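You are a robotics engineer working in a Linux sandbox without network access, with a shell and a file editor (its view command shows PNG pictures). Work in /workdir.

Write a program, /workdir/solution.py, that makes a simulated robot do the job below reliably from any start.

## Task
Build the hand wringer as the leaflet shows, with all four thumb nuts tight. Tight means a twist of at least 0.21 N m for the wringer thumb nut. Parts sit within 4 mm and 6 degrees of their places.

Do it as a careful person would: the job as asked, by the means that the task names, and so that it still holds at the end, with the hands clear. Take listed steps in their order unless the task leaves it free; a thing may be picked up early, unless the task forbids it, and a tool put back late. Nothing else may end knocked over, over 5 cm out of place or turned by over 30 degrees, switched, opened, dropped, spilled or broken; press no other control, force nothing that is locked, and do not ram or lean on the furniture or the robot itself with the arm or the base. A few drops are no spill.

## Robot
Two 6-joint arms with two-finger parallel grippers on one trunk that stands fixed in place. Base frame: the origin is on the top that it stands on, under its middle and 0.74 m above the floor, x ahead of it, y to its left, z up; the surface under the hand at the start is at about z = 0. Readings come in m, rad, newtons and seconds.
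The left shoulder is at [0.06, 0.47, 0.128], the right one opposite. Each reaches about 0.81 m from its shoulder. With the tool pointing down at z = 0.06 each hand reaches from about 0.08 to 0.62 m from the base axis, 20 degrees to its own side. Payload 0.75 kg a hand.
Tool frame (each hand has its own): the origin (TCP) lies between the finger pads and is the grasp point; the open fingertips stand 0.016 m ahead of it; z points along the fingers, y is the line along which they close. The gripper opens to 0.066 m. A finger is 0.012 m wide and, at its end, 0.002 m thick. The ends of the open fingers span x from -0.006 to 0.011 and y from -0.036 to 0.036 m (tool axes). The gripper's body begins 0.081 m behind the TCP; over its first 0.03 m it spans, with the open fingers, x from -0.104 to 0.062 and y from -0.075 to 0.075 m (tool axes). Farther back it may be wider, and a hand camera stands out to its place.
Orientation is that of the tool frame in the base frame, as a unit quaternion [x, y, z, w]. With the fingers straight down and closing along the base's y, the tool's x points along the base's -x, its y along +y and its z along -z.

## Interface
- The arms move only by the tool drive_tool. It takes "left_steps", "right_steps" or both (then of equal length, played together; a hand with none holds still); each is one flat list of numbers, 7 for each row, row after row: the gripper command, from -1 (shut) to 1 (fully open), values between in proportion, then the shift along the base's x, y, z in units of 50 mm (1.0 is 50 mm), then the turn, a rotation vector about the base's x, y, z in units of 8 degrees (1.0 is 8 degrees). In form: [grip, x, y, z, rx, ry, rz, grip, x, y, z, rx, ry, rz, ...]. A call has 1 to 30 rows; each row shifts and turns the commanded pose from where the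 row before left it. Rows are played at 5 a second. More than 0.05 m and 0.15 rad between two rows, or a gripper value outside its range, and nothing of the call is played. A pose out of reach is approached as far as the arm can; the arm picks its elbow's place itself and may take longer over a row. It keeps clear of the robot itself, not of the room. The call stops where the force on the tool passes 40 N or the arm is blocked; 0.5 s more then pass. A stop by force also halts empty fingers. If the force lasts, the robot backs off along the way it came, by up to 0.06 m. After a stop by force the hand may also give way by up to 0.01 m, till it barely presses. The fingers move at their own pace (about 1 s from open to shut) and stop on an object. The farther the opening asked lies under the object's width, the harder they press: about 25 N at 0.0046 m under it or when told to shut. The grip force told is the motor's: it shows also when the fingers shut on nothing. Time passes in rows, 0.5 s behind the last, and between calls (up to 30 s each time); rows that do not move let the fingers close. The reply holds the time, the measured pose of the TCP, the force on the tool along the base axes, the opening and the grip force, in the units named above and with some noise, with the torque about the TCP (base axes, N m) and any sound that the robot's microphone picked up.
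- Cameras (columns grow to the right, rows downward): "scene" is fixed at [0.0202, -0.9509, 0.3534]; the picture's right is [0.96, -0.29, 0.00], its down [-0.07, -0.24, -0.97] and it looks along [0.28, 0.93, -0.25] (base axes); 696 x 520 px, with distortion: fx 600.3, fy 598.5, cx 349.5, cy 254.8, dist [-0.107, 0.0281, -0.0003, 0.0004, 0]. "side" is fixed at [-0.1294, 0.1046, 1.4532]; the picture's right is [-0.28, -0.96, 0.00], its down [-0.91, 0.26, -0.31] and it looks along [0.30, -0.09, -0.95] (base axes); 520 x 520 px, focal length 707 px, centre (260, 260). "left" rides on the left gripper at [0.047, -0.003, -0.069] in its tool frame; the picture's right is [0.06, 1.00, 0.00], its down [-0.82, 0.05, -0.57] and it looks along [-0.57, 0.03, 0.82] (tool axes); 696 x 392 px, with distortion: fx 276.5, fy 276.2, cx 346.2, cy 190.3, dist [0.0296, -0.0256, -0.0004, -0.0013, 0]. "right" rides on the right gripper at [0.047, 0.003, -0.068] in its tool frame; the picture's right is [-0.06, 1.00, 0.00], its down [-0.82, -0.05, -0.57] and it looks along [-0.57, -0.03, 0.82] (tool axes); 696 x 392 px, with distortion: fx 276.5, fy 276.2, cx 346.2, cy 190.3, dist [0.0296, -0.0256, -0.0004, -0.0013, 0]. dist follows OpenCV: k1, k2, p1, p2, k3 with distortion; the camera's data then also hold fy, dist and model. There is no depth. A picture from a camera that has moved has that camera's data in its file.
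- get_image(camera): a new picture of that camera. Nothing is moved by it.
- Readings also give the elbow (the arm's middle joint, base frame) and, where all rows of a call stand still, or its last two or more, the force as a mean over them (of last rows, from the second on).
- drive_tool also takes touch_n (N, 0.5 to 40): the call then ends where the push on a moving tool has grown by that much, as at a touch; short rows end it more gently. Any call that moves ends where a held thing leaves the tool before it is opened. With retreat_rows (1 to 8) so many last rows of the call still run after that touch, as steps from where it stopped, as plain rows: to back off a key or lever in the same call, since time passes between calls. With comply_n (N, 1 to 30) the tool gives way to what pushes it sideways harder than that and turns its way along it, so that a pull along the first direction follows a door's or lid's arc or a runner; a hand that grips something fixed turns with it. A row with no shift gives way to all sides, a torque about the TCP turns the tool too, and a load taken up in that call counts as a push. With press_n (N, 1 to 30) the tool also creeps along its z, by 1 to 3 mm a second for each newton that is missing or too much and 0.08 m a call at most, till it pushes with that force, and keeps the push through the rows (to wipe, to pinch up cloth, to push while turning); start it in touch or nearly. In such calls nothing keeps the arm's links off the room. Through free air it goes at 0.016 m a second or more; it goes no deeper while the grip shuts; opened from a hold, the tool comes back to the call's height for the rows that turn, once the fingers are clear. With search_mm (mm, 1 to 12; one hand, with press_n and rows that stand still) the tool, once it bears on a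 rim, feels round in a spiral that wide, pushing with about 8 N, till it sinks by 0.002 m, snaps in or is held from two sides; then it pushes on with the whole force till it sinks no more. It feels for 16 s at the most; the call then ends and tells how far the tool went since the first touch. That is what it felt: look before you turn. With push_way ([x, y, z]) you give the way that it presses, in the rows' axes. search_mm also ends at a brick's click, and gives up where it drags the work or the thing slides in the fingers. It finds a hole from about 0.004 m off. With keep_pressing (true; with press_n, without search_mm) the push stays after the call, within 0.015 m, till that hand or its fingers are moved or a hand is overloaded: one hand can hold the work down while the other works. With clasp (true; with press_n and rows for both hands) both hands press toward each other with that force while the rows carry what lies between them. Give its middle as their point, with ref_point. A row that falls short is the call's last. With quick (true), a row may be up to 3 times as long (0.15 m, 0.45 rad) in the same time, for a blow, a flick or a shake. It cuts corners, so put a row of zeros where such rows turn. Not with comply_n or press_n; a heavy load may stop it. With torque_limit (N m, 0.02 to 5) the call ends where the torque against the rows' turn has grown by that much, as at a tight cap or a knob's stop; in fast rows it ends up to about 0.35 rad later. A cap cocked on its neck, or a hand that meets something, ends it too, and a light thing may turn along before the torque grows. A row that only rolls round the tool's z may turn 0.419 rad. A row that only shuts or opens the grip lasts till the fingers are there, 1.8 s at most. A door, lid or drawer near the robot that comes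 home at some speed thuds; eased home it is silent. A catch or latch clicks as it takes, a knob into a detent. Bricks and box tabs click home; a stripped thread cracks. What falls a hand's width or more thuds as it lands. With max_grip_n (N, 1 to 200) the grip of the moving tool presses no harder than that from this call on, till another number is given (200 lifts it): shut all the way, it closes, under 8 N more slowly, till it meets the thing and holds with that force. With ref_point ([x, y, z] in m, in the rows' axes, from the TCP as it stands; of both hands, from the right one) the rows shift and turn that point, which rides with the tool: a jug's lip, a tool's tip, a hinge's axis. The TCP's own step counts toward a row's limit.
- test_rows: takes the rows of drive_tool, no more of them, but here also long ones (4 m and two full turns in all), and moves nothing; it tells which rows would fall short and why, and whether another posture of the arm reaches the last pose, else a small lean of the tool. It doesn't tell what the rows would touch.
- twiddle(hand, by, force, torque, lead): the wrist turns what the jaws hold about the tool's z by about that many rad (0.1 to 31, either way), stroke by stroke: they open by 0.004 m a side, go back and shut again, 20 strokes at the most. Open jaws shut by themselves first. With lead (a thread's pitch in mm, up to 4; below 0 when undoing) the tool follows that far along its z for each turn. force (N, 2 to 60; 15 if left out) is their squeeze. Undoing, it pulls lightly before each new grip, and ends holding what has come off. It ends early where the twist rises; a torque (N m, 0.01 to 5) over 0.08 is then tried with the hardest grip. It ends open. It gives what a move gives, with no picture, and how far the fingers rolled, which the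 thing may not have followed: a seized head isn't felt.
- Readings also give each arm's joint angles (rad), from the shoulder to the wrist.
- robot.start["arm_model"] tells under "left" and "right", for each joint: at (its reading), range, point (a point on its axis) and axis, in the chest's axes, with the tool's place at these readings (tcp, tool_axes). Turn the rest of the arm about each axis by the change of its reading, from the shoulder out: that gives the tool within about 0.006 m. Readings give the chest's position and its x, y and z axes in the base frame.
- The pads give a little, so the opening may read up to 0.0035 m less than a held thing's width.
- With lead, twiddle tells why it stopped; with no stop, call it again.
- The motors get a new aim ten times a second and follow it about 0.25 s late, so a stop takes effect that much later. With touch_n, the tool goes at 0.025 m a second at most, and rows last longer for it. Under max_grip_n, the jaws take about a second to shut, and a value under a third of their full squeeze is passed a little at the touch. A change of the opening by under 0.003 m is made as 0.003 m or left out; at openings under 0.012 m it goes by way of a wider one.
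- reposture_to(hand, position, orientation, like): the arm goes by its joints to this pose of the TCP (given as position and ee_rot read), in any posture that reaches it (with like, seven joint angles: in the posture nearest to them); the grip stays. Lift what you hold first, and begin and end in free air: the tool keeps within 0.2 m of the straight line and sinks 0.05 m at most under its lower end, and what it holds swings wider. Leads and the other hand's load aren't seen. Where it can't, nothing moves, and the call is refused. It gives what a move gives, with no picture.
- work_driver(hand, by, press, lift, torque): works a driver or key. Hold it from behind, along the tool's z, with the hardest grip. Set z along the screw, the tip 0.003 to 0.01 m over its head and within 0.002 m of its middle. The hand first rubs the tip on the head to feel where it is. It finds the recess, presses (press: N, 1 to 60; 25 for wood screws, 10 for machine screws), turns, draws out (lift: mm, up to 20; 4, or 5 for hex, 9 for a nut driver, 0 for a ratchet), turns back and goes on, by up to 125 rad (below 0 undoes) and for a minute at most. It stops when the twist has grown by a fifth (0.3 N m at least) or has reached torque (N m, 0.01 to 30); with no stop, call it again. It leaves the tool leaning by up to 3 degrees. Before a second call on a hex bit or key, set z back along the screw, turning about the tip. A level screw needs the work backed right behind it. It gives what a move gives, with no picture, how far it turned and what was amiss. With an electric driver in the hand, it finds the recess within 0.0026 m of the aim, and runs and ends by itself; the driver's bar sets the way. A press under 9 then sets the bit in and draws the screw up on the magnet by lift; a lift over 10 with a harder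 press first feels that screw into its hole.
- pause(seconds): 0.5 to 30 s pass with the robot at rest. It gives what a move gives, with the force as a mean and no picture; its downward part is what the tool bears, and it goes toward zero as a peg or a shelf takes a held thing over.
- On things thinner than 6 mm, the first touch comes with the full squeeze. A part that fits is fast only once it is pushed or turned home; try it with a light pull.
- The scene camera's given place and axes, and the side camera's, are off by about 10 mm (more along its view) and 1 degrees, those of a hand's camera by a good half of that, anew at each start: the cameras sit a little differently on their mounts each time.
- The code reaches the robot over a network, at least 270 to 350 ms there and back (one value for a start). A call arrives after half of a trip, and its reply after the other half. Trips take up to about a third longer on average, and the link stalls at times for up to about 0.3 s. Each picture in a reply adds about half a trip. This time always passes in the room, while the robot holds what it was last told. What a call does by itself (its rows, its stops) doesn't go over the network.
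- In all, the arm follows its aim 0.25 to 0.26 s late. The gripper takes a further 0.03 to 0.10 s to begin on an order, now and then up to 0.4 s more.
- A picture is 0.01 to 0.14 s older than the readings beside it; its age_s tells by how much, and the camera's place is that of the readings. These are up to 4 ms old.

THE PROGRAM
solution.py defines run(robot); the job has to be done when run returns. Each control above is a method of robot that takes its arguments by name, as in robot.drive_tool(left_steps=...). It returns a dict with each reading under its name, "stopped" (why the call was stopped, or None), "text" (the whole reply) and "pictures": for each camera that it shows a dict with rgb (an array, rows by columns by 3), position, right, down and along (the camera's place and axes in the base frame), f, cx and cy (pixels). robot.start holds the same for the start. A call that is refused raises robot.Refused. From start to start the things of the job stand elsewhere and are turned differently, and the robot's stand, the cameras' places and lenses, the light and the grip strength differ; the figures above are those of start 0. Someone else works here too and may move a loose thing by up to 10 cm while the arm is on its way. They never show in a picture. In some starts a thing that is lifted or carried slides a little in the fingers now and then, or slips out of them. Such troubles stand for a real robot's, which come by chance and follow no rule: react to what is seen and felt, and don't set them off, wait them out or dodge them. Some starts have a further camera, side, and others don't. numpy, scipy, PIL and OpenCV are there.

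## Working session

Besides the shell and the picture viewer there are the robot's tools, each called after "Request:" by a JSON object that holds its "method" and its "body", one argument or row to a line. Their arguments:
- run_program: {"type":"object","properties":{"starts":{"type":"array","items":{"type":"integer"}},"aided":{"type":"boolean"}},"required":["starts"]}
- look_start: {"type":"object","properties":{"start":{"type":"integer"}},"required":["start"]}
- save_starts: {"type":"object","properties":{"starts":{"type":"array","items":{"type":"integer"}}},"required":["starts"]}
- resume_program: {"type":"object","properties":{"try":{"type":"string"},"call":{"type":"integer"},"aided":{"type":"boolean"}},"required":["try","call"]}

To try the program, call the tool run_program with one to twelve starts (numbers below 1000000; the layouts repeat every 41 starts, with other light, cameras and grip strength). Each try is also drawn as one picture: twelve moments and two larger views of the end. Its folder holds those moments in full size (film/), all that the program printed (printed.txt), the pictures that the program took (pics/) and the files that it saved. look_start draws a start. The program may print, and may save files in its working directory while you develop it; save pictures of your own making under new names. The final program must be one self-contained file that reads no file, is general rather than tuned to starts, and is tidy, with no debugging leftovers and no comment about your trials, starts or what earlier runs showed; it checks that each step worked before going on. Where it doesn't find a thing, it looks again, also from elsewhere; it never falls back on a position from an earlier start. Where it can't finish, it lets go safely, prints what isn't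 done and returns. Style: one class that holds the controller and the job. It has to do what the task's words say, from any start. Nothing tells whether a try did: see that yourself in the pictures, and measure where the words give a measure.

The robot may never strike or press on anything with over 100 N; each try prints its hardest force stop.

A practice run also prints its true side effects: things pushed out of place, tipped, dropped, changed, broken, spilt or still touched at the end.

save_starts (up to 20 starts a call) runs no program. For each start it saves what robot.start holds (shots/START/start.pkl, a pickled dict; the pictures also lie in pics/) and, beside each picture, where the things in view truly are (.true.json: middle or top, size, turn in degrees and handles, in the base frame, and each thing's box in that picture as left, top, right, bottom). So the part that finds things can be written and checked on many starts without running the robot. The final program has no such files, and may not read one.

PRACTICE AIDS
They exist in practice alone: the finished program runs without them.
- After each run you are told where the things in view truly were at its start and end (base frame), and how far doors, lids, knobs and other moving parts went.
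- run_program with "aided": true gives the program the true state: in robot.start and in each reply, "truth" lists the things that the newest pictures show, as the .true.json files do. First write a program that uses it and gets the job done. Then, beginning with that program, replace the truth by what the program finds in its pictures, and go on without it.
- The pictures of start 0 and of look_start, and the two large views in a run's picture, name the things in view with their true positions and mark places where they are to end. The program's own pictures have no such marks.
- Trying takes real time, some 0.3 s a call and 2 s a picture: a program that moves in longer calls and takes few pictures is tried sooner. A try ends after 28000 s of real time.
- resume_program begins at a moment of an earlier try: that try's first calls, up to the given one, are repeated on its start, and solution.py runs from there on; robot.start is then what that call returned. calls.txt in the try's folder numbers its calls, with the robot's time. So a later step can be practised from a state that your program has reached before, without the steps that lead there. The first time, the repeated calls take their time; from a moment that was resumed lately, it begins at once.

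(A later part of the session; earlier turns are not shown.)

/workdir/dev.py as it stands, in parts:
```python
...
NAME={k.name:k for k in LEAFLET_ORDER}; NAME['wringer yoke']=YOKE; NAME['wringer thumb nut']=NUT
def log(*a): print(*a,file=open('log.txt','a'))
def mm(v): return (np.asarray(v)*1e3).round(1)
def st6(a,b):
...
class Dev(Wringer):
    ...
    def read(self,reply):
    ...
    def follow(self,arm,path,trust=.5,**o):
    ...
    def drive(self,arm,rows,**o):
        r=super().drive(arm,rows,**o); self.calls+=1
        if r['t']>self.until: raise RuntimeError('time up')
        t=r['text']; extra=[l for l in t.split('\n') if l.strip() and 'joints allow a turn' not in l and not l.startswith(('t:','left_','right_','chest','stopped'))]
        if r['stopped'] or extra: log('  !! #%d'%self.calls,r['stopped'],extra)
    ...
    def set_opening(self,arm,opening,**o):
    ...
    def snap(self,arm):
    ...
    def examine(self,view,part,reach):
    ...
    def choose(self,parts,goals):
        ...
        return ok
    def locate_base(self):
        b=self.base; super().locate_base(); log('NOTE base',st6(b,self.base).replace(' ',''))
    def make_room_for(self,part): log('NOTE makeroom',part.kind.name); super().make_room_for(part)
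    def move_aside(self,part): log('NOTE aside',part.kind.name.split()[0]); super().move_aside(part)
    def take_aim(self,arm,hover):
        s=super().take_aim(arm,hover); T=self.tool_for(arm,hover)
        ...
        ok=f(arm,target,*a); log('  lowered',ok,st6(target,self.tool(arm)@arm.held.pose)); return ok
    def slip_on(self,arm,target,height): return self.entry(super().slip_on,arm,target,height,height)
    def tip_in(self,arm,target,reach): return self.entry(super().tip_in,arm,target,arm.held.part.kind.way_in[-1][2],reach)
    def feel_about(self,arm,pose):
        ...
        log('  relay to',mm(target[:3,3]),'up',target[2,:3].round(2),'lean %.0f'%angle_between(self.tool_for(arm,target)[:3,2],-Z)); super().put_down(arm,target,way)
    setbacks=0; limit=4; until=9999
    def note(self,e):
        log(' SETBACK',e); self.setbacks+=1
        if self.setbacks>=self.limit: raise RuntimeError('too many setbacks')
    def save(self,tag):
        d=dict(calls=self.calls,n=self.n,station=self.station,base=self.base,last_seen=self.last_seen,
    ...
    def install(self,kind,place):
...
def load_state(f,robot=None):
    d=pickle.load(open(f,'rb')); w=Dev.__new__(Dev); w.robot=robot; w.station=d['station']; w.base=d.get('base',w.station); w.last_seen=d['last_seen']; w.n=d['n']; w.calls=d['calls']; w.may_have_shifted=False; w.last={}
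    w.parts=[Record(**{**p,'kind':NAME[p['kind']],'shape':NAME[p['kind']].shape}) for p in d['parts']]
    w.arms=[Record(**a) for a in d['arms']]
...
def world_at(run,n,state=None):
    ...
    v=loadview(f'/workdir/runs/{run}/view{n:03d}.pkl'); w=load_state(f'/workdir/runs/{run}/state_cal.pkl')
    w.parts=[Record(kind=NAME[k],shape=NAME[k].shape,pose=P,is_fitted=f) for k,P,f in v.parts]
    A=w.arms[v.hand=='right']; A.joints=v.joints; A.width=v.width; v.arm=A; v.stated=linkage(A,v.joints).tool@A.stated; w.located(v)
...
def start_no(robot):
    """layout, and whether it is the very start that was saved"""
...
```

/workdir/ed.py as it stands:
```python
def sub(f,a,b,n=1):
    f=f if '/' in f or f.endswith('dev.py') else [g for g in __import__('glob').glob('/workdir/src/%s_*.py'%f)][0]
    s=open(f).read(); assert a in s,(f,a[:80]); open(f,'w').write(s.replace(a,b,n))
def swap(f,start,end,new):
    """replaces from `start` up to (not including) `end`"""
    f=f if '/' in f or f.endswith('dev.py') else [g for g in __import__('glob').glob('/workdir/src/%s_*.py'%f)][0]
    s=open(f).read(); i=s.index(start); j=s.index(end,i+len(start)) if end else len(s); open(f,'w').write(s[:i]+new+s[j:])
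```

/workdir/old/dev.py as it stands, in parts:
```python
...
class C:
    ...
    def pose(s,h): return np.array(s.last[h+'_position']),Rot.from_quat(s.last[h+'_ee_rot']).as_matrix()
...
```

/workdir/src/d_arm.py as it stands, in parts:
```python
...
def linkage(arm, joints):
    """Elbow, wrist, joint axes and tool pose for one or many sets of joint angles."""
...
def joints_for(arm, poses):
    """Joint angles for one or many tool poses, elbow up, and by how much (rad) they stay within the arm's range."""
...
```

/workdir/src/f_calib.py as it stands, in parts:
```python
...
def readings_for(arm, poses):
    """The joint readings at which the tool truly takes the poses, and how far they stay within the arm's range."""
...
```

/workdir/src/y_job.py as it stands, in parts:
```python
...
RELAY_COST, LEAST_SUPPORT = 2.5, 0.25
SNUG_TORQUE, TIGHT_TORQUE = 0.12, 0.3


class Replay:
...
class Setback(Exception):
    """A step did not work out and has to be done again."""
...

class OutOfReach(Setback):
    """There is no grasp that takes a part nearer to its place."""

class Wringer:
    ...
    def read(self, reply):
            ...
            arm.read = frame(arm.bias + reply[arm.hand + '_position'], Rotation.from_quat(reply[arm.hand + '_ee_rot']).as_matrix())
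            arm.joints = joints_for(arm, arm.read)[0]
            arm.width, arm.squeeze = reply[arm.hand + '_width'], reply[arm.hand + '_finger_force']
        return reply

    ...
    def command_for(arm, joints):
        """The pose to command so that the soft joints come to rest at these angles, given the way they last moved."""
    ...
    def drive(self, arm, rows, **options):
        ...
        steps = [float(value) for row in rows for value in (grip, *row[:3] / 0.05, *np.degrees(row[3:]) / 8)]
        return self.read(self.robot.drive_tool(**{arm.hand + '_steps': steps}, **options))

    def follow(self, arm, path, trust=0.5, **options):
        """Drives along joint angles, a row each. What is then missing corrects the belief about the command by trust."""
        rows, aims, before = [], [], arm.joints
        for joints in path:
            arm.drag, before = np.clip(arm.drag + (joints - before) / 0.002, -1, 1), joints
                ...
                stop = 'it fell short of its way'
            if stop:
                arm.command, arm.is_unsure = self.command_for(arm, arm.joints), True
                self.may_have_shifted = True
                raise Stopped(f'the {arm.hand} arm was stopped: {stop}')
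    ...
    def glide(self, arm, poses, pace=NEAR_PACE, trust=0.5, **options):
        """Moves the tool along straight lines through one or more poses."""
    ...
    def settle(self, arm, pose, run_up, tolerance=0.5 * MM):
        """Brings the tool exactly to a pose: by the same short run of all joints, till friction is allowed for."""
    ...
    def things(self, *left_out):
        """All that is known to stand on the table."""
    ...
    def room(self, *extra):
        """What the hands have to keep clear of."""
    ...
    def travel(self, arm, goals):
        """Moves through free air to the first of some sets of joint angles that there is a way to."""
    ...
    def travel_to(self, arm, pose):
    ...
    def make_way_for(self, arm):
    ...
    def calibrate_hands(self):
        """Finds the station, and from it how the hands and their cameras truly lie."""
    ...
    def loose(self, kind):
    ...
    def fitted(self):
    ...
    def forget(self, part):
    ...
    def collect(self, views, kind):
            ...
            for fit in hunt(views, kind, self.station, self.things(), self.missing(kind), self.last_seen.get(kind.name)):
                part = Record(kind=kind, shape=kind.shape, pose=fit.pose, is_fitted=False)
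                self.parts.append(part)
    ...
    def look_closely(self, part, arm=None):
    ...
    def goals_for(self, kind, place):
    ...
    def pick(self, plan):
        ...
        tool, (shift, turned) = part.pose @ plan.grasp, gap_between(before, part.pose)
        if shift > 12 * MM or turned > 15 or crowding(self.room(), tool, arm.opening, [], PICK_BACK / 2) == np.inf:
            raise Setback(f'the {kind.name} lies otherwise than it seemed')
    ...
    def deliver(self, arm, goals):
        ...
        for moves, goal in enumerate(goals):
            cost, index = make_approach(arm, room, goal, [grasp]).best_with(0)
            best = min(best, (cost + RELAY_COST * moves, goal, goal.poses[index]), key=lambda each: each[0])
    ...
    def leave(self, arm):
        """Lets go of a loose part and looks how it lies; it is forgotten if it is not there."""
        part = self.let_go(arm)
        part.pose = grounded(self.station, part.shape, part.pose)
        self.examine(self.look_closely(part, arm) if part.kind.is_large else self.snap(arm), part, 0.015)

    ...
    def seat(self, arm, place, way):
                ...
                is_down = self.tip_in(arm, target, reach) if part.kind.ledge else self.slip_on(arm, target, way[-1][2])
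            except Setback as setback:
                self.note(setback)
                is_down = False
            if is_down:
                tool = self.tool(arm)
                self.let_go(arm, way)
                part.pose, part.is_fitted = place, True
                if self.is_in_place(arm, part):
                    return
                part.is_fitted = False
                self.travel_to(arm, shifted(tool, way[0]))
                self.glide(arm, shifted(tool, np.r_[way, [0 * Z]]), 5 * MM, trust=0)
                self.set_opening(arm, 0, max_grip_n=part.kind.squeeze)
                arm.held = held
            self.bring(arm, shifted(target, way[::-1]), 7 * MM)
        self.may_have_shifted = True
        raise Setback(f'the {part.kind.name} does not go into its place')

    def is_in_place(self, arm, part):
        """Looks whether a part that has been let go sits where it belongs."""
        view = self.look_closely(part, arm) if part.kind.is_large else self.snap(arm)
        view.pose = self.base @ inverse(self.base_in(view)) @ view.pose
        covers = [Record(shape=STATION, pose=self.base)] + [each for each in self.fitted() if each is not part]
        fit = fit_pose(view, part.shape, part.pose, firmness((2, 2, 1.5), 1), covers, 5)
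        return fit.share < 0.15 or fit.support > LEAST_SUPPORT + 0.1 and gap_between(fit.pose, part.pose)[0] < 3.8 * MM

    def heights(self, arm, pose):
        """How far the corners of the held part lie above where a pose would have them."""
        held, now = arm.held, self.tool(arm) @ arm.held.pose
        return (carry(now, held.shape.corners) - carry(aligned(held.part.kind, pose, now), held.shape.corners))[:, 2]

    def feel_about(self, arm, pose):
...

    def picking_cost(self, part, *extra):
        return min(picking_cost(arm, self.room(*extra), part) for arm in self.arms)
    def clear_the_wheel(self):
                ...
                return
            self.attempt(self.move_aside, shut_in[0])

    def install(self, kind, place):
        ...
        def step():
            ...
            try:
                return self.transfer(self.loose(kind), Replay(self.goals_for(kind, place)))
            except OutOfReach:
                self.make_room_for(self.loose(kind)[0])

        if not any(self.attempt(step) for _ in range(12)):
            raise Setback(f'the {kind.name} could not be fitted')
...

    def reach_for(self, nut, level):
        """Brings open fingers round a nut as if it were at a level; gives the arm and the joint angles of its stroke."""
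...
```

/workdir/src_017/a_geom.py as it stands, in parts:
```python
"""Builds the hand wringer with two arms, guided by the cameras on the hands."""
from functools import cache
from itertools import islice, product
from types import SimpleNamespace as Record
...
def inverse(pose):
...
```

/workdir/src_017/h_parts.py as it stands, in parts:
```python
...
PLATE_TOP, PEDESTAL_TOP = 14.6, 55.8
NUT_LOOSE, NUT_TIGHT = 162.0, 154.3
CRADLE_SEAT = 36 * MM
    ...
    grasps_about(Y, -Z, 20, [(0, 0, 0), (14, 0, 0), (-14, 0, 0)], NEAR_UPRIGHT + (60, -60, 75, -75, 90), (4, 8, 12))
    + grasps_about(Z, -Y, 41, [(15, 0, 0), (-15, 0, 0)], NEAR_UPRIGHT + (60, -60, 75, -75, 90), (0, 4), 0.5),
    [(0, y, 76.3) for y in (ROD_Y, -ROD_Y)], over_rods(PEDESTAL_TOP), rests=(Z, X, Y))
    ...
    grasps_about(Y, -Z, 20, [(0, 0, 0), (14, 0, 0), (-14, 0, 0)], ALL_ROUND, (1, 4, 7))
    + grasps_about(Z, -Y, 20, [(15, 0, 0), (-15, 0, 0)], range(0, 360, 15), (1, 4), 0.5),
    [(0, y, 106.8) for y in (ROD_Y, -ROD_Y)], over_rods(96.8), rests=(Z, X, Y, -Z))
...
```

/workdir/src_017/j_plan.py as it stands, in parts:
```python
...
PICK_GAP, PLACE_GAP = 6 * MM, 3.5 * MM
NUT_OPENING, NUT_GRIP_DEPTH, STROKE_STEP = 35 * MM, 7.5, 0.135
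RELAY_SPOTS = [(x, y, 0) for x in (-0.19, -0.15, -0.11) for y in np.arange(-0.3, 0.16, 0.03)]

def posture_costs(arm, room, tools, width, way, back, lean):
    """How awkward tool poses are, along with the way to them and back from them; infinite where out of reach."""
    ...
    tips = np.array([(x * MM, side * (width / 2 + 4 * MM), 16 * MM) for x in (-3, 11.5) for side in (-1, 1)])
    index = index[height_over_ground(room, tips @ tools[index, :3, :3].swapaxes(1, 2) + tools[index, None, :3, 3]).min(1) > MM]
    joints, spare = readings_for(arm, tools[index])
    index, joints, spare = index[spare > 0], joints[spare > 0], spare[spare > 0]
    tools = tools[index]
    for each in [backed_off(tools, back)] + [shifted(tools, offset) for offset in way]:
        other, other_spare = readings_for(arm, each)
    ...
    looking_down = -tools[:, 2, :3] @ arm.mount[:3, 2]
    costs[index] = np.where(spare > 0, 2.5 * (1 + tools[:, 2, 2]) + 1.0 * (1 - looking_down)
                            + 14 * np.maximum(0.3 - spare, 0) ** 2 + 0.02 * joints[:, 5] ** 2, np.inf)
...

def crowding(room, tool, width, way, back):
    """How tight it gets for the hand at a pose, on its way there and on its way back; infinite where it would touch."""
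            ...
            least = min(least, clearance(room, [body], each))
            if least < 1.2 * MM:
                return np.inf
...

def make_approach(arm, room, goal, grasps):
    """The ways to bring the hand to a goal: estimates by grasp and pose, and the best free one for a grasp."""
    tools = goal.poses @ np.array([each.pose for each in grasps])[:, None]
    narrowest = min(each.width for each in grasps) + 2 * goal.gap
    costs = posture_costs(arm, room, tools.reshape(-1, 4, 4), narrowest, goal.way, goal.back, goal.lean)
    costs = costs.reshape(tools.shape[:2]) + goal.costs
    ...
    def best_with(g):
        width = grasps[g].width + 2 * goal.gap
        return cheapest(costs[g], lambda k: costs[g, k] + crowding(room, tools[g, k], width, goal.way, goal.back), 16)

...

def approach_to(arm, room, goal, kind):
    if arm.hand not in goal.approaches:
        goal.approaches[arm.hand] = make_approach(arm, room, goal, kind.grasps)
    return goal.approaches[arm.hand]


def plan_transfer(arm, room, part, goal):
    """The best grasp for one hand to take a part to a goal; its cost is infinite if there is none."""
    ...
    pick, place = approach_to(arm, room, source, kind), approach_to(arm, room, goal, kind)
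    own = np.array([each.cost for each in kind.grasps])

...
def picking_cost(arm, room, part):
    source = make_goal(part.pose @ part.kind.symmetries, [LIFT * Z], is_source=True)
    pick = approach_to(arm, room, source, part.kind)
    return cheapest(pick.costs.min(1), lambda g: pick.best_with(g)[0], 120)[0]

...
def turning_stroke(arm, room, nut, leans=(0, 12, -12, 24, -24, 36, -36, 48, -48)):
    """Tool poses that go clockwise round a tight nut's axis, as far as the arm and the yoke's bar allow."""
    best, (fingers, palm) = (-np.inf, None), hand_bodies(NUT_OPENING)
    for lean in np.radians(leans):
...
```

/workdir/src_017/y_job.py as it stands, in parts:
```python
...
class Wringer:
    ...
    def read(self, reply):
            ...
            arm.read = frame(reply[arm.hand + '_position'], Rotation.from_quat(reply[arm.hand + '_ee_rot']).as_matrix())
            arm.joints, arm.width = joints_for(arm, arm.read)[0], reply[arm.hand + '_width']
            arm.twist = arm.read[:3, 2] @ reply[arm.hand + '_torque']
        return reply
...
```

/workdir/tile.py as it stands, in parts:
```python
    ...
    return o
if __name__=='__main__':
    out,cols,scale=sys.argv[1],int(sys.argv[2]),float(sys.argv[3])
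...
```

```bash
cd /workdir && cat > tmp_a.py <<'E'
from ed import *
# ---- planning leeway
sub('j',"def posture_costs(arm, room, tools, width, way, back, lean):","def posture_costs(arm, room, tools, width, way, back, lean, leeway):")
sub('j',"""    index = index[height_over_ground(room, tips @ tools[index, :3, :3].swapaxes(1, 2) + tools[index, None, :3, 3]).min(1) > MM]
    joints, spare = readings_for(arm, tools[index])
    index, joints, spare = index[spare > 0], joints[spare > 0], spare[spare > 0]
    tools = tools[index]
""","""    tips = tips @ tools[index, :3, :3].swapaxes(1, 2) + tools[index, None, :3, 3]
    index, least = index[height_over_ground(room, tips).min(1) > 1 * MM - leeway], -15 * leeway
    joints, spare = readings_for(arm, tools[index])
    index, joints, spare = index[spare > least], joints[spare > least], spare[spare > least]
    tools = tools[index]
""")
sub('j',"np.where(spare > 0, 2.5 *","np.where(spare > least, 2.5 *")
sub('j',"def crowding(room, tool, width, way, back):","def crowding(room, tool, width, way, back, leeway):")
sub('j',"if least < 1.2 * MM:","if least < 1.2 * MM - leeway:")
sub('j','''def make_approach(arm, room, goal, grasps):
    """The ways to bring the hand to a goal: estimates by grasp and pose, and the best free one for a grasp."""''','''def make_approach(arm, room, goal, grasps, leeway=0):
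    """The ways to bring the hand to a goal: estimates by grasp and pose, and the best free one for a grasp.

    The leeway (m) is taken off the usual margins."""''')
sub('j',"goal.way, goal.back, goal.lean)","goal.way, goal.back, goal.lean, leeway)")
sub('j',"crowding(room, tools[g, k], width, goal.way, goal.back), 16)","crowding(room, tools[g, k], width, goal.way, goal.back, leeway), 16)")
sub('j',"def approach_to(arm, room, goal, kind):","def approach_to(arm, room, goal, kind, leeway=0):")
sub('j',"make_approach(arm, room, goal, kind.grasps)\n","make_approach(arm, room, goal, kind.grasps, leeway)\n")
swap('j',"def plan_transfer","    own = np.array",'''def ways_to_pick(arm, room, part):
    source = make_goal(part.pose @ part.kind.symmetries, [LIFT * Z], lean=61 + 3 * part.leeway / MM, is_source=True)
    return approach_to(arm, room, source, part.kind, part.leeway)


def plan_transfer(arm, room, part, goal):
    """The best grasp for one hand to take a part to a goal; its cost is infinite if there is none."""
    kind = part.kind
    pick, place = ways_to_pick(arm, room, part), approach_to(arm, room, goal, kind)
''')
sub('j',"""    source = make_goal(part.pose @ part.kind.symmetries, [LIFT * Z], is_source=True)
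    pick = approach_to(arm, room, source, part.kind)
    return cheapest""","""    pick = ways_to_pick(arm, room, part)
    return cheapest""")
sub('j',"best, (fingers, palm) = (-np.inf, None), hand_bodies","best, (fingers, palm) = (-np.inf, []), hand_bodies")
sub('j',"NUT_OPENING, NUT_GRIP_DEPTH, STROKE_STEP = 35 * MM, 7.5, 0.135","NUT_OPENING, NUT_GRIP_DEPTH, STROKE_STEP = 35 * MM, 7.5, 0.135")
# ---- more grasps on the blocks' ends
sub('h',"""    + grasps_about(Z, -Y, 41,""","""    + grasps_about(Y, -Z, 20, [(30, 0, 8), (-30, 0, 8)], (0, 15, -15, 30, -30, 45, -45, 60, -60), (0, 5), 0.9)
    + grasps_about(Z, -Y, 41,""")
sub('h',"""    + grasps_about(Z, -Y, 20,""","""    + grasps_about(Y, -Z, 20, [(30, 0, 0), (-30, 0, 0)], (0, 15, -15, 30, -30, 45, -45, 60, -60), (1, 4), 0.9)
    + grasps_about(Z, -Y, 20,""")
sub('h',"NUT_LOOSE, NUT_TIGHT = 162.0, 154.3","NUT_LOOSE, NUT_TIGHT, NUT_ABOVE_BAR = 162.0, 154.3, 163.5")
# ---- job
sub('y',"SNUG_TORQUE, TIGHT_TORQUE = 0.12, 0.3\n","""AIM_OFFSETS = np.array([(0, 0, 0), (1, 1, 0), (-1, -1, 0), (1, -1, 0), (-1, 1, 0)]) * 1.4 * MM
FREE_RUN, LAST_RUN = 28.0, 18.0
SNUG_TORQUE, TIGHT_TORQUE, FIRM_TORQUE = 0.2, 0.22, 0.33
""")
sub('y',"import_placeholder","") if False else None
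sub('a',"from functools import cache\n","from contextlib import contextmanager\nfrom functools import cache\n")
sub('y','''class OutOfReach(Setback):''','''class Twisted(Stopped):
    """A turn ended because the torque against it had grown as far as allowed."""


class OutOfReach(Setback):''')
sub('y',"""            arm.joints = joints_for(arm, arm.read)[0]
            arm.width, arm.squeeze = reply[arm.hand + '_width'], reply[arm.hand + '_finger_force']
""","""            arm.joints, arm.width = joints_for(arm, arm.read)[0], reply[arm.hand + '_width']
""")
sub('y',"""        return self.read(self.robot.drive_tool(**{arm.hand + '_steps': steps}, **options))
""","""        try:
            return self.read(self.robot.drive_tool(**{arm.hand + '_steps': steps}, **options))
        except self.robot.Refused as refusal:
            return {'stopped': f'refused ({refusal})'}
""")
swap('y',"    def follow(self, arm, path","        for joints in path:",'''    def follow(self, arm, path, trust=0.5, opening=None, **options):
        """Drives along joint angles, a row each, after bringing the fingers to an opening if one is given.

        What is then missing corrects the belief about the commanded pose, by the share trust."""
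        rows, aims, before = [], [], arm.joints
        if opening is not None:
            arm.opening, rows, aims = opening, [np.zeros(6)], [arm.command]
''')
sub('y',"""            if stop:
                arm.command, arm.is_unsure = self.command_for(arm, arm.joints), True
""","""            if stop and 'torque grew' in stop:
                arm.command, arm.is_unsure = arm.read, True
                raise Twisted(stop)
            if stop:
                arm.command, arm.is_unsure = self.command_for(arm, arm.joints), True
""")
sub('y',"part = Record(kind=kind, shape=kind.shape, pose=fit.pose, is_fitted=False)","part = Record(kind=kind, shape=kind.shape, pose=fit.pose, is_fitted=False, leeway=0)")
sub('y',"crowding(self.room(), tool, arm.opening, [], PICK_BACK / 2) == np.inf:","crowding(self.room(), tool, arm.opening, [], PICK_BACK / 2, part.leeway + MM) == np.inf:")
sub('y',"make_approach(arm, room, goal, [grasp]).best_with(0)","make_approach(arm, room, goal, [grasp], 2.5 * MM).best_with(0)")
sub('y',"""        part = self.let_go(arm)
        part.pose = grounded(self.station, part.shape, part.pose)
""","""        part = self.let_go(arm)
        part.pose = grounded(self.station, part.shape, part.pose)
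""")
swap('y',"            if is_down:\n","    def heights(",'''            if is_down:
                tool, width = self.tool(arm), arm.width
                self.let_go(arm, way)
                part.pose, part.is_fitted = place, True
                if self.is_in_place(arm, part):
                    return
                part.is_fitted = False
                self.travel_to(arm, shifted(tool, way[0]))
                self.glide(arm, shifted(tool, np.r_[way, [0 * Z]]), 5 * MM, trust=0)
                self.set_opening(arm, 0, max_grip_n=part.kind.squeeze)
                arm.held = held
                if arm.width < width - 3 * MM:
                    self.forget(self.let_go(arm, way))
                    raise Setback(f'the {part.kind.name} has not stayed in its place')
            self.bring(arm, shifted(target, way[::-1]), 7 * MM)
        self.may_have_shifted = True
        raise Setback(f'the {part.kind.name} does not go into its place')

    def is_in_place(self, arm, part):
        """Looks whether a part that has been let go sits where it belongs."""
        view = self.look_closely(part, arm) if part.kind.is_large else self.snap(arm)
        view.pose = self.base @ inverse(self.base_in(view)) @ view.pose
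        covers = [Record(shape=STATION, pose=self.base)] + [each for each in self.fitted() if each is not part]
        fit = fit_pose(view, part.shape, part.pose, firmness((2, 2, 1.5), 1), covers, 5)
        is_seen = fit.support > (0.33 if part.kind.is_large else 0.5)
        return fit.share < 0.15 or is_seen and gap_between(fit.pose, part.pose)[0] < 3.8 * MM

''')
swap('y',"    def slip_on(self","    def picking_cost(",'''    def enter(self, arm, over):
        """Gets the rods under the held part into its bores, if need be by trying a little to each side."""
        for offset in AIM_OFFSETS:
            inside = shifted(over, offset - 16 * MM * Z)
            self.bring(arm, np.array([shifted(over, offset), inside])[int(not offset.any()):], TOUCH_PACE, trust=0)
            if self.heights(arm, inside).mean() > 5.5 * MM and arm.held.part.kind is not BUFFER:
                self.feel_about(arm, inside)
            if self.heights(arm, inside).mean() < 6 * MM:
                self.check_grip(arm)
                if self.heights(arm, inside).max() < 7 * MM:
                    return True
        return False

    def slip_on(self, arm, target, height):
        """Lowers the held part over the rods in stages and presses it down; tells whether it has got there."""
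        if not self.enter(arm, shifted(target, height * Z)):
            return False
        for level in np.linspace(height - 16 * MM, -3 * MM, int(height / 0.026) + 2)[1:]:
            stage = shifted(target, level * Z)
            self.bring(arm, stage, 5 * MM, trust=0)
            if self.heights(arm, stage).mean() > 6 * MM:
                self.feel_about(arm, stage)
            if self.heights(arm, stage).mean() > 9 * MM:
                return False
        self.check_grip(arm)
        return self.heights(arm, target).mean() < 3.5 * MM

    def transfer(self, parts, goals):
        """Moves one of some parts toward a goal; tells whether it is then in its place."""
        plan = self.choose(parts, goals)
        if plan.cost == np.inf:
            raise OutOfReach(f'no hand can get at a {parts[0].kind.name}')
        self.pick(plan)
        return self.deliver(plan.arm, goals)

    def advance(self, parts, goals):
        """The same, or else something that makes it possible next time."""
        try:
            return self.transfer(parts, goals)
        except OutOfReach as setback:
            self.note(setback)
            self.make_room_for(min(parts, key=lambda part: part.leeway))

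    def places_aside(self, part):
        """The goals for a part that is in the way: poses on the open mat from which it can get to its place."""
        return Replay(islice(self.goals_for(part.kind, part.kind.places[-1]), 1, None))

    def make_room_for(self, part):
        """Looks again at a part that no hand can get at; moves a neighbour away, or else allows tighter grasps."""
        if self.examine(self.look_closely(part), part, 0.02):
            gaps = [(distance_to(each.shape, carry(inverse(each.pose) @ part.pose, part.shape.corners)).min(), index)
                    for index, each in enumerate(self.parts) if not each.is_fitted and each is not part]
            neighbours = [self.parts[index] for gap, index in sorted(gaps) if gap < 0.07]
            part.leeway = min(part.leeway + 1.5 * MM, 4.5 * MM)
            for each in neighbours:
                if self.picking_cost(each) < np.inf:
                    return self.transfer([each], self.places_aside(each))

''')
sub('y',"""            self.attempt(self.move_aside, shut_in[0])
""","""            part = min(shut_in, key=self.picking_cost)
            self.attempt(self.advance, [part], self.places_aside(part))
""")
sub('y',"""            try:
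                return self.transfer(self.loose(kind), Replay(self.goals_for(kind, place)))
            except OutOfReach:
                self.make_room_for(self.loose(kind)[0])
""","""            return self.advance(self.loose(kind), Replay(self.goals_for(kind, place)))
""")
sub('y',"        except Setback as setback:\n            self.note(setback)\n\n    def note","        except (Setback, ArithmeticError, ValueError) as setback:\n            self.note(setback)\n\n    def note")
swap('y',"    def reach_for(self",None,'''    @contextmanager
    def fingers_round(self, nut, level):
        """Keeps open fingers round a nut as if it were at a level; gives the arm and the joint angles of its stroke."""
        arm = self.arms[int(nut.pose[1, 3] < self.base[1, 3])]
        tools = turning_stroke(arm, make_room(self.things(nut), self.station), frame((*nut.pose[:2, 3], MAT_TOP + level * MM)))
        if len(tools) < 3:
            raise Setback('there is no room to turn a thumb nut')
        self.make_way_for(arm)
        arm.opening = NUT_OPENING
        self.travel_to(arm, shifted(tools[len(tools) // 2], LIFT * Z))
        tools = self.base_in(self.snap(arm)) @ inverse(self.base) @ tools
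        self.follow(arm, readings_for(arm, shifted(tools[len(tools) // 2::-1], LIFT * Z))[0])
        self.settle(arm, shifted(tools[0], 22 * MM * Z), 12 * MM * Z, 1 * MM)
        try:
            self.glide(arm, tools[0], 4 * MM, trust=0)
            yield arm, readings_for(arm, tools)[0]
        finally:
            self.set_opening(arm, NUT_OPENING)
            self.glide(arm, shifted(self.tool(arm), LIFT * Z))

    def wind(self, arm, stroke, torque, slowness=1):
        """Turns a nut through one stroke and goes back with open fingers, unless the twist grows to a torque; tells if it did."""
        path = np.concatenate([np.linspace(a, b, slowness + 1)[1:] for a, b in zip(stroke, stroke[1:])])
        try:
            self.follow(arm, path, trust=0, opening=0, torque_limit=torque, max_grip_n=200)
        except Twisted:
            self.follow(arm, [stroke[np.linalg.norm(stroke - arm.joints, axis=1).argmin()]], trust=0)
            return 23 * MM < arm.width < 30 * MM or self.lost_hold()
        if not 23 * MM < arm.width < 30 * MM:
            self.lost_hold()
        self.follow(arm, stroke[::-1], opening=NUT_OPENING)
        return False

    def lost_hold(self):
        raise Setback('the fingers did not close on a thumb nut as they should')

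    def spin_down(self, nut):
        """Runs a nut most of its way down with the fingertips, which pass over the yoke's bar and so have long strokes."""
        with self.fingers_round(nut, NUT_ABOVE_BAR) as (arm, stroke):
            while nut.turned < FREE_RUN and not self.wind(arm, stroke, SNUG_TORQUE):
                nut.turned += STROKE_STEP * (len(stroke) - 1)

    def tighten(self, nut):
        """Turns a nut with a deep grip till the twist stops the hand. It is tight if that comes at once at the next visit.

        That visit begins with a firmer pull, in which weak fingers slip."""
        with self.fingers_round(nut, NUT_TIGHT) as (arm, stroke):
            count = int(LAST_RUN / (STROKE_STEP * (len(stroke) - 1)))
            pulls = [(FIRM_TORQUE, 2), (TIGHT_TORQUE, 2)] * nut.is_snug + [(SNUG_TORQUE, 1)] * count
            stopped_in = next((index for index, pull in enumerate(pulls) if self.wind(arm, stroke, *pull)), np.inf)
        nut.pose = frame((*nut.pose[:2, 3], MAT_TOP + NUT_TIGHT * MM))
        nut.is_tight = nut.is_snug and stopped_in < 2 and self.is_in_place(arm, nut)
        nut.is_snug = True

    def tighten_nuts(self):
        """Runs all four nuts down, then goes round them till each has shown that it is tight."""
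        nuts = [part for part in self.fitted() if part.kind is NUT]
        for nut in nuts:
            nut.turned, nut.is_snug = 0, False
            for _ in range(2):
                if nut.turned < FREE_RUN / 2:
                    self.attempt(self.spin_down, nut)
        for _ in range(5):
            nuts.reverse()
            for nut in nuts:
                if not nut.is_tight:
                    self.attempt(self.tighten, nut)

    # ------------------------------------------------------------ the whole job

    def assemble(self):
        """Puts all parts into their places, in the leaflet's order."""
        for _ in range(3):
            if self.station is None:
                self.attempt(self.calibrate_hands)
        if self.station is None:
            raise Setback('the hands could not find their bearings')
        self.attempt(self.survey, LEAFLET_ORDER)
        for kind in LEAFLET_ORDER:
            if kind is DRIVE_ROLLER:
                self.clear_the_wheel()
            for place in kind.places:
                self.install(kind, place)

    def stand_clear(self, arm):
        self.travel(arm, [arm.home])
        return True

    def report(self):
        undone = [f'{kind.name}: {len(kind.places) - count} not fitted' for kind in LEAFLET_ORDER
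                  if (count := sum(part.kind is kind for part in self.fitted())) < len(kind.places)]
        if (count := sum(part.is_tight for part in self.parts)) < len(NUT.places):
            undone.append(f'{NUT.name}: {len(NUT.places) - count} not shown to be tight')
        print('Not done: ' + '; '.join(undone) if undone else 'The wringer is built and its four thumb nuts are tight.')

    def build(self):
        try:
            self.assemble()
            self.tighten_nuts()
        except Setback as setback:
            self.note(setback)
        for arm in sorted(self.arms, key=lambda each: -abs(each.joints - each.home)[:3].max()):
            any(self.attempt(self.stand_clear, arm) for _ in range(3))
        self.report()


def run(robot):
    Wringer(robot).build()
''')
sub('y',"is_fitted=False, leeway=0)","is_fitted=False, is_tight=False, leeway=0)")
# ---- tidy wind
swap('y',"        try:\n            self.follow(arm, path, trust=0, opening=0","    def spin_down",'''        try:
            self.follow(arm, path, trust=0, opening=0, torque_limit=torque, max_grip_n=200)
            is_stopped = False
        except Twisted:
            self.follow(arm, [stroke[np.linalg.norm(stroke - arm.joints, axis=1).argmin()]], trust=0)
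            is_stopped = True
        if not 23 * MM < arm.width < 30 * MM:
            raise Setback('the fingers did not close on a thumb nut as they should')
        if not is_stopped:
            self.follow(arm, stroke[::-1], opening=NUT_OPENING)
        return is_stopped

''')
# ---- dev
D='/workdir/dev.py'
sub(D,"    def move_aside(self,part): log('NOTE aside',part.kind.name.split()[0]); super().move_aside(part)\n","    def places_aside(self,part): log('NOTE aside',part.kind.name.split()[0]); return super().places_aside(part)\n")
sub(D,"        if r['t']>self.until: raise RuntimeError('time up')\n        t=r['text'];","        if r.get('t',0)>self.until: raise RuntimeError('time up')\n        t=r.get('text','');")
sub(D,"        log(' SETBACK',e); self.setbacks+=1\n","        log(' SETBACK',e); self.setbacks+=1\n        if not isinstance(e,Setback): log(traceback.format_exc())\n")
sub(D,"    setbacks=0; limit=4; until=9999\n","""    def enter(self,arm,over):
        self.pecks=self.calls; ok=super().enter(arm,over); log('  entered',ok,st6(shifted(over,-16*MM*Z),self.tool(arm)@arm.held.pose),'calls',self.calls-self.pecks); return ok
    def wind(self,arm,stroke,torque,slowness=1):
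        r=super().wind(arm,stroke,torque,slowness); a=(heading(linkage(arm,stroke[0]).tool[:3,1])-heading(arm.read[:3,1])+20)%360-20
        log('  WIND n%d lim %.2f'%(len(stroke),torque),r,'ang %.0f f%.0f'%(a,self.last[arm.hand+'_finger_force']),self.last[arm.hand+'_torque']); return r
    def nut_truth(self,tag,nut):
        log('NOTE',tag); T=[t for t in self.truth or [] if NAME.get(t['name']) in (NUT,YOKE)]
        log('  NT',tag,'t %.0f'%self.last['t'],mm(nut.pose[:3,3]),[(tuple(mm(t['centre']).round().astype(int).tolist()),t.get('yaw')) for t in T])
    def spin_down(self,nut): self.setbacks=0; self.save('spin'); super().spin_down(nut); self.nut_truth('spun',nut)
    def tighten(self,nut): self.setbacks=0; super().tighten(nut); self.nut_truth('tight' if nut.is_tight else 'snug',nut)
    setbacks=0; limit=7; until=9999
""")
sub(D,"'kind':NAME[p['kind']],'shape':NAME[p['kind']].shape})","'kind':NAME[p['kind']],'shape':NAME[p['kind']].shape,'leeway':p.get('leeway',0),'is_tight':False})")
sub(D,"pose=P,is_fitted=f) for k,P,f","pose=P,is_fitted=f,leeway=0,is_tight=False) for k,P,f")
sub(D,"    def locate_base(self):","    def calibrate_hands(self): super().calibrate_hands(); log(' bias',*[mm(a.bias) for a in self.arms]); self.save('cal')\n    def locate_base(self):")
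E
python tmp_a.py && cat > build.sh <<'E'
#!/bin/bash
cd /workdir && cat src/[a-y]_*.py > ${1:-solution.py}
E
chmod +x build.sh && ./build.sh /tmp/s.py && python -c "
import sys; sys.path.insert(0,'/tmp'); import s" && python -m pyflakes /tmp/s.py 2>&1 | head; grep -h "torque grew" runs/017_start8/log.txt | head -2; grep -n "Refused" -r runs/*/printed.txt | head -3
```

```text
python3.13: No module named pyflakes
  !! #656 stopped in row 5 (left hand): the torque grew by the amount asked; the commanded pose is now the measured one []
  !! #792 stopped in row 17 (left hand): the torque grew by the amount asked; the commanded pose is now the measured one []
runs/003_start0/printed.txt:1:/workdir/runs/003_start0 ['.link', 'solution.py', 'printed.txt', 'pics'] 2 ['Refused', 'start']
runs/006_start1/printed.txt:16:    raise Refused(got["refused"])
runs/006_start1/printed.txt:17:Refused: row 1 steps farther than a row can; nothing moved
```

```bash
cd /workdir && cat > p1.py <<'E'
from dev import *
import sys,dev
class Dry(Wringer):
    out=None; noise=0; rng=np.random.default_rng(0)
    def survey(self,k): pass
    def recover(self):
        for a in self.arms: a.held=None
    def look_closely(self,*a): pass
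    def examine(self,*a): return True
    def note(self,e):
        self.out.append('[%s]'%e)
        if not isinstance(e,Setback): traceback.print_exc()
    def choose(self,parts,goals):
        t=time.process_time(); p=super().choose(parts,goals); self.cpu=time.process_time()-t; return p
    def pick(self,p):
        A=p.arm; A.held=Record(part=p.part,shape=p.part.shape,pose=inverse(p.grasp)); A.width=p.width-.002
        self.out.append('%s%s%.1f(%.0f'%(p.part.kind.name[:2],A.hand[0].upper(),p.cost,angle_between((p.part.pose@p.grasp)[:3,2],-Z)))
    def put_down(self,a,t,way):
        self.out[-1]+='>%.0f %.0fs)'%(angle_between(self.tool_for(a,t)[:3,2],-Z),self.cpu); p=a.held.part; p.pose=t; a.held=None; return p
    def seat(self,a,t,way): self.put_down(a,t,way).is_fitted=True; self.out.append('|')
def dry(w,kinds=LEAFLET_ORDER):
    w.__class__=Dry; w.out=[]
    try:
        for kind in kinds:
            if kind is DRIVE_ROLLER and w.loose(kind): w.clear_the_wheel()
            for place in kind.places[sum(p.kind is kind for p in w.fitted()):]:
                if w.loose(kind): w.install(kind,place)
    except Setback as e: w.out.append('FAIL %s'%e)
    return w.out
if __name__=='__main__':
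    for f in sys.argv[1:]: print(f,' '.join(dry(load_state(f))),flush=True)
E
cat > u13.py <<'E'
from p1 import *
w=load_state('runs/016_start2/state_drip0.pkl')
p=min(w.loose(TALL_BLOCK),key=lambda p:p.pose[0,3]); p.pose=shifted(p.pose,np.array([3.5,.9,0])*MM)
print(' '.join(dry(w)))
E
time python u13.py
```

```text
drL1.9(8>8 2s) | taR5.5(30>30 5s) drL1.1(8>31 0s) | taL1.4(15>15 1s) | taR2.2(18>30 1s) | prL0.5(15>21 0s) | shR4.5(0>0 2s) shL1.4(0>0 1s) | shR1.4(13>23 0s) | ruL1.6(30>30 1s) | ruL2.8(45>45 0s) | ruR1.1(22>23 1s) | ruR0.8(15>15 1s) | yoL1.0(22>23 0s) | thL1.1(23>23 0s) | thL1.5(30>30 0s) | thR0.6(6>30 0s) | thR0.6(8>15 0s) |
real	0m21.430s
user	0m20.810s
sys	0m0.315s
```

```bash
cd /workdir && cat > solution.py <<'E'
import sys; sys.path.insert(0,'/workdir')
from dev import *
def run(robot):
    try:
        w=Dev(robot); n=start_no(robot); w.until=2700 if n in (9,14,2) else 2100
        if n not in (9,14,2): w.tighten_nuts=lambda: w.save('nuts')
        w.build(); w.save('end')
    except Exception: log(traceback.format_exc())
E
```

```text
(no output)
```

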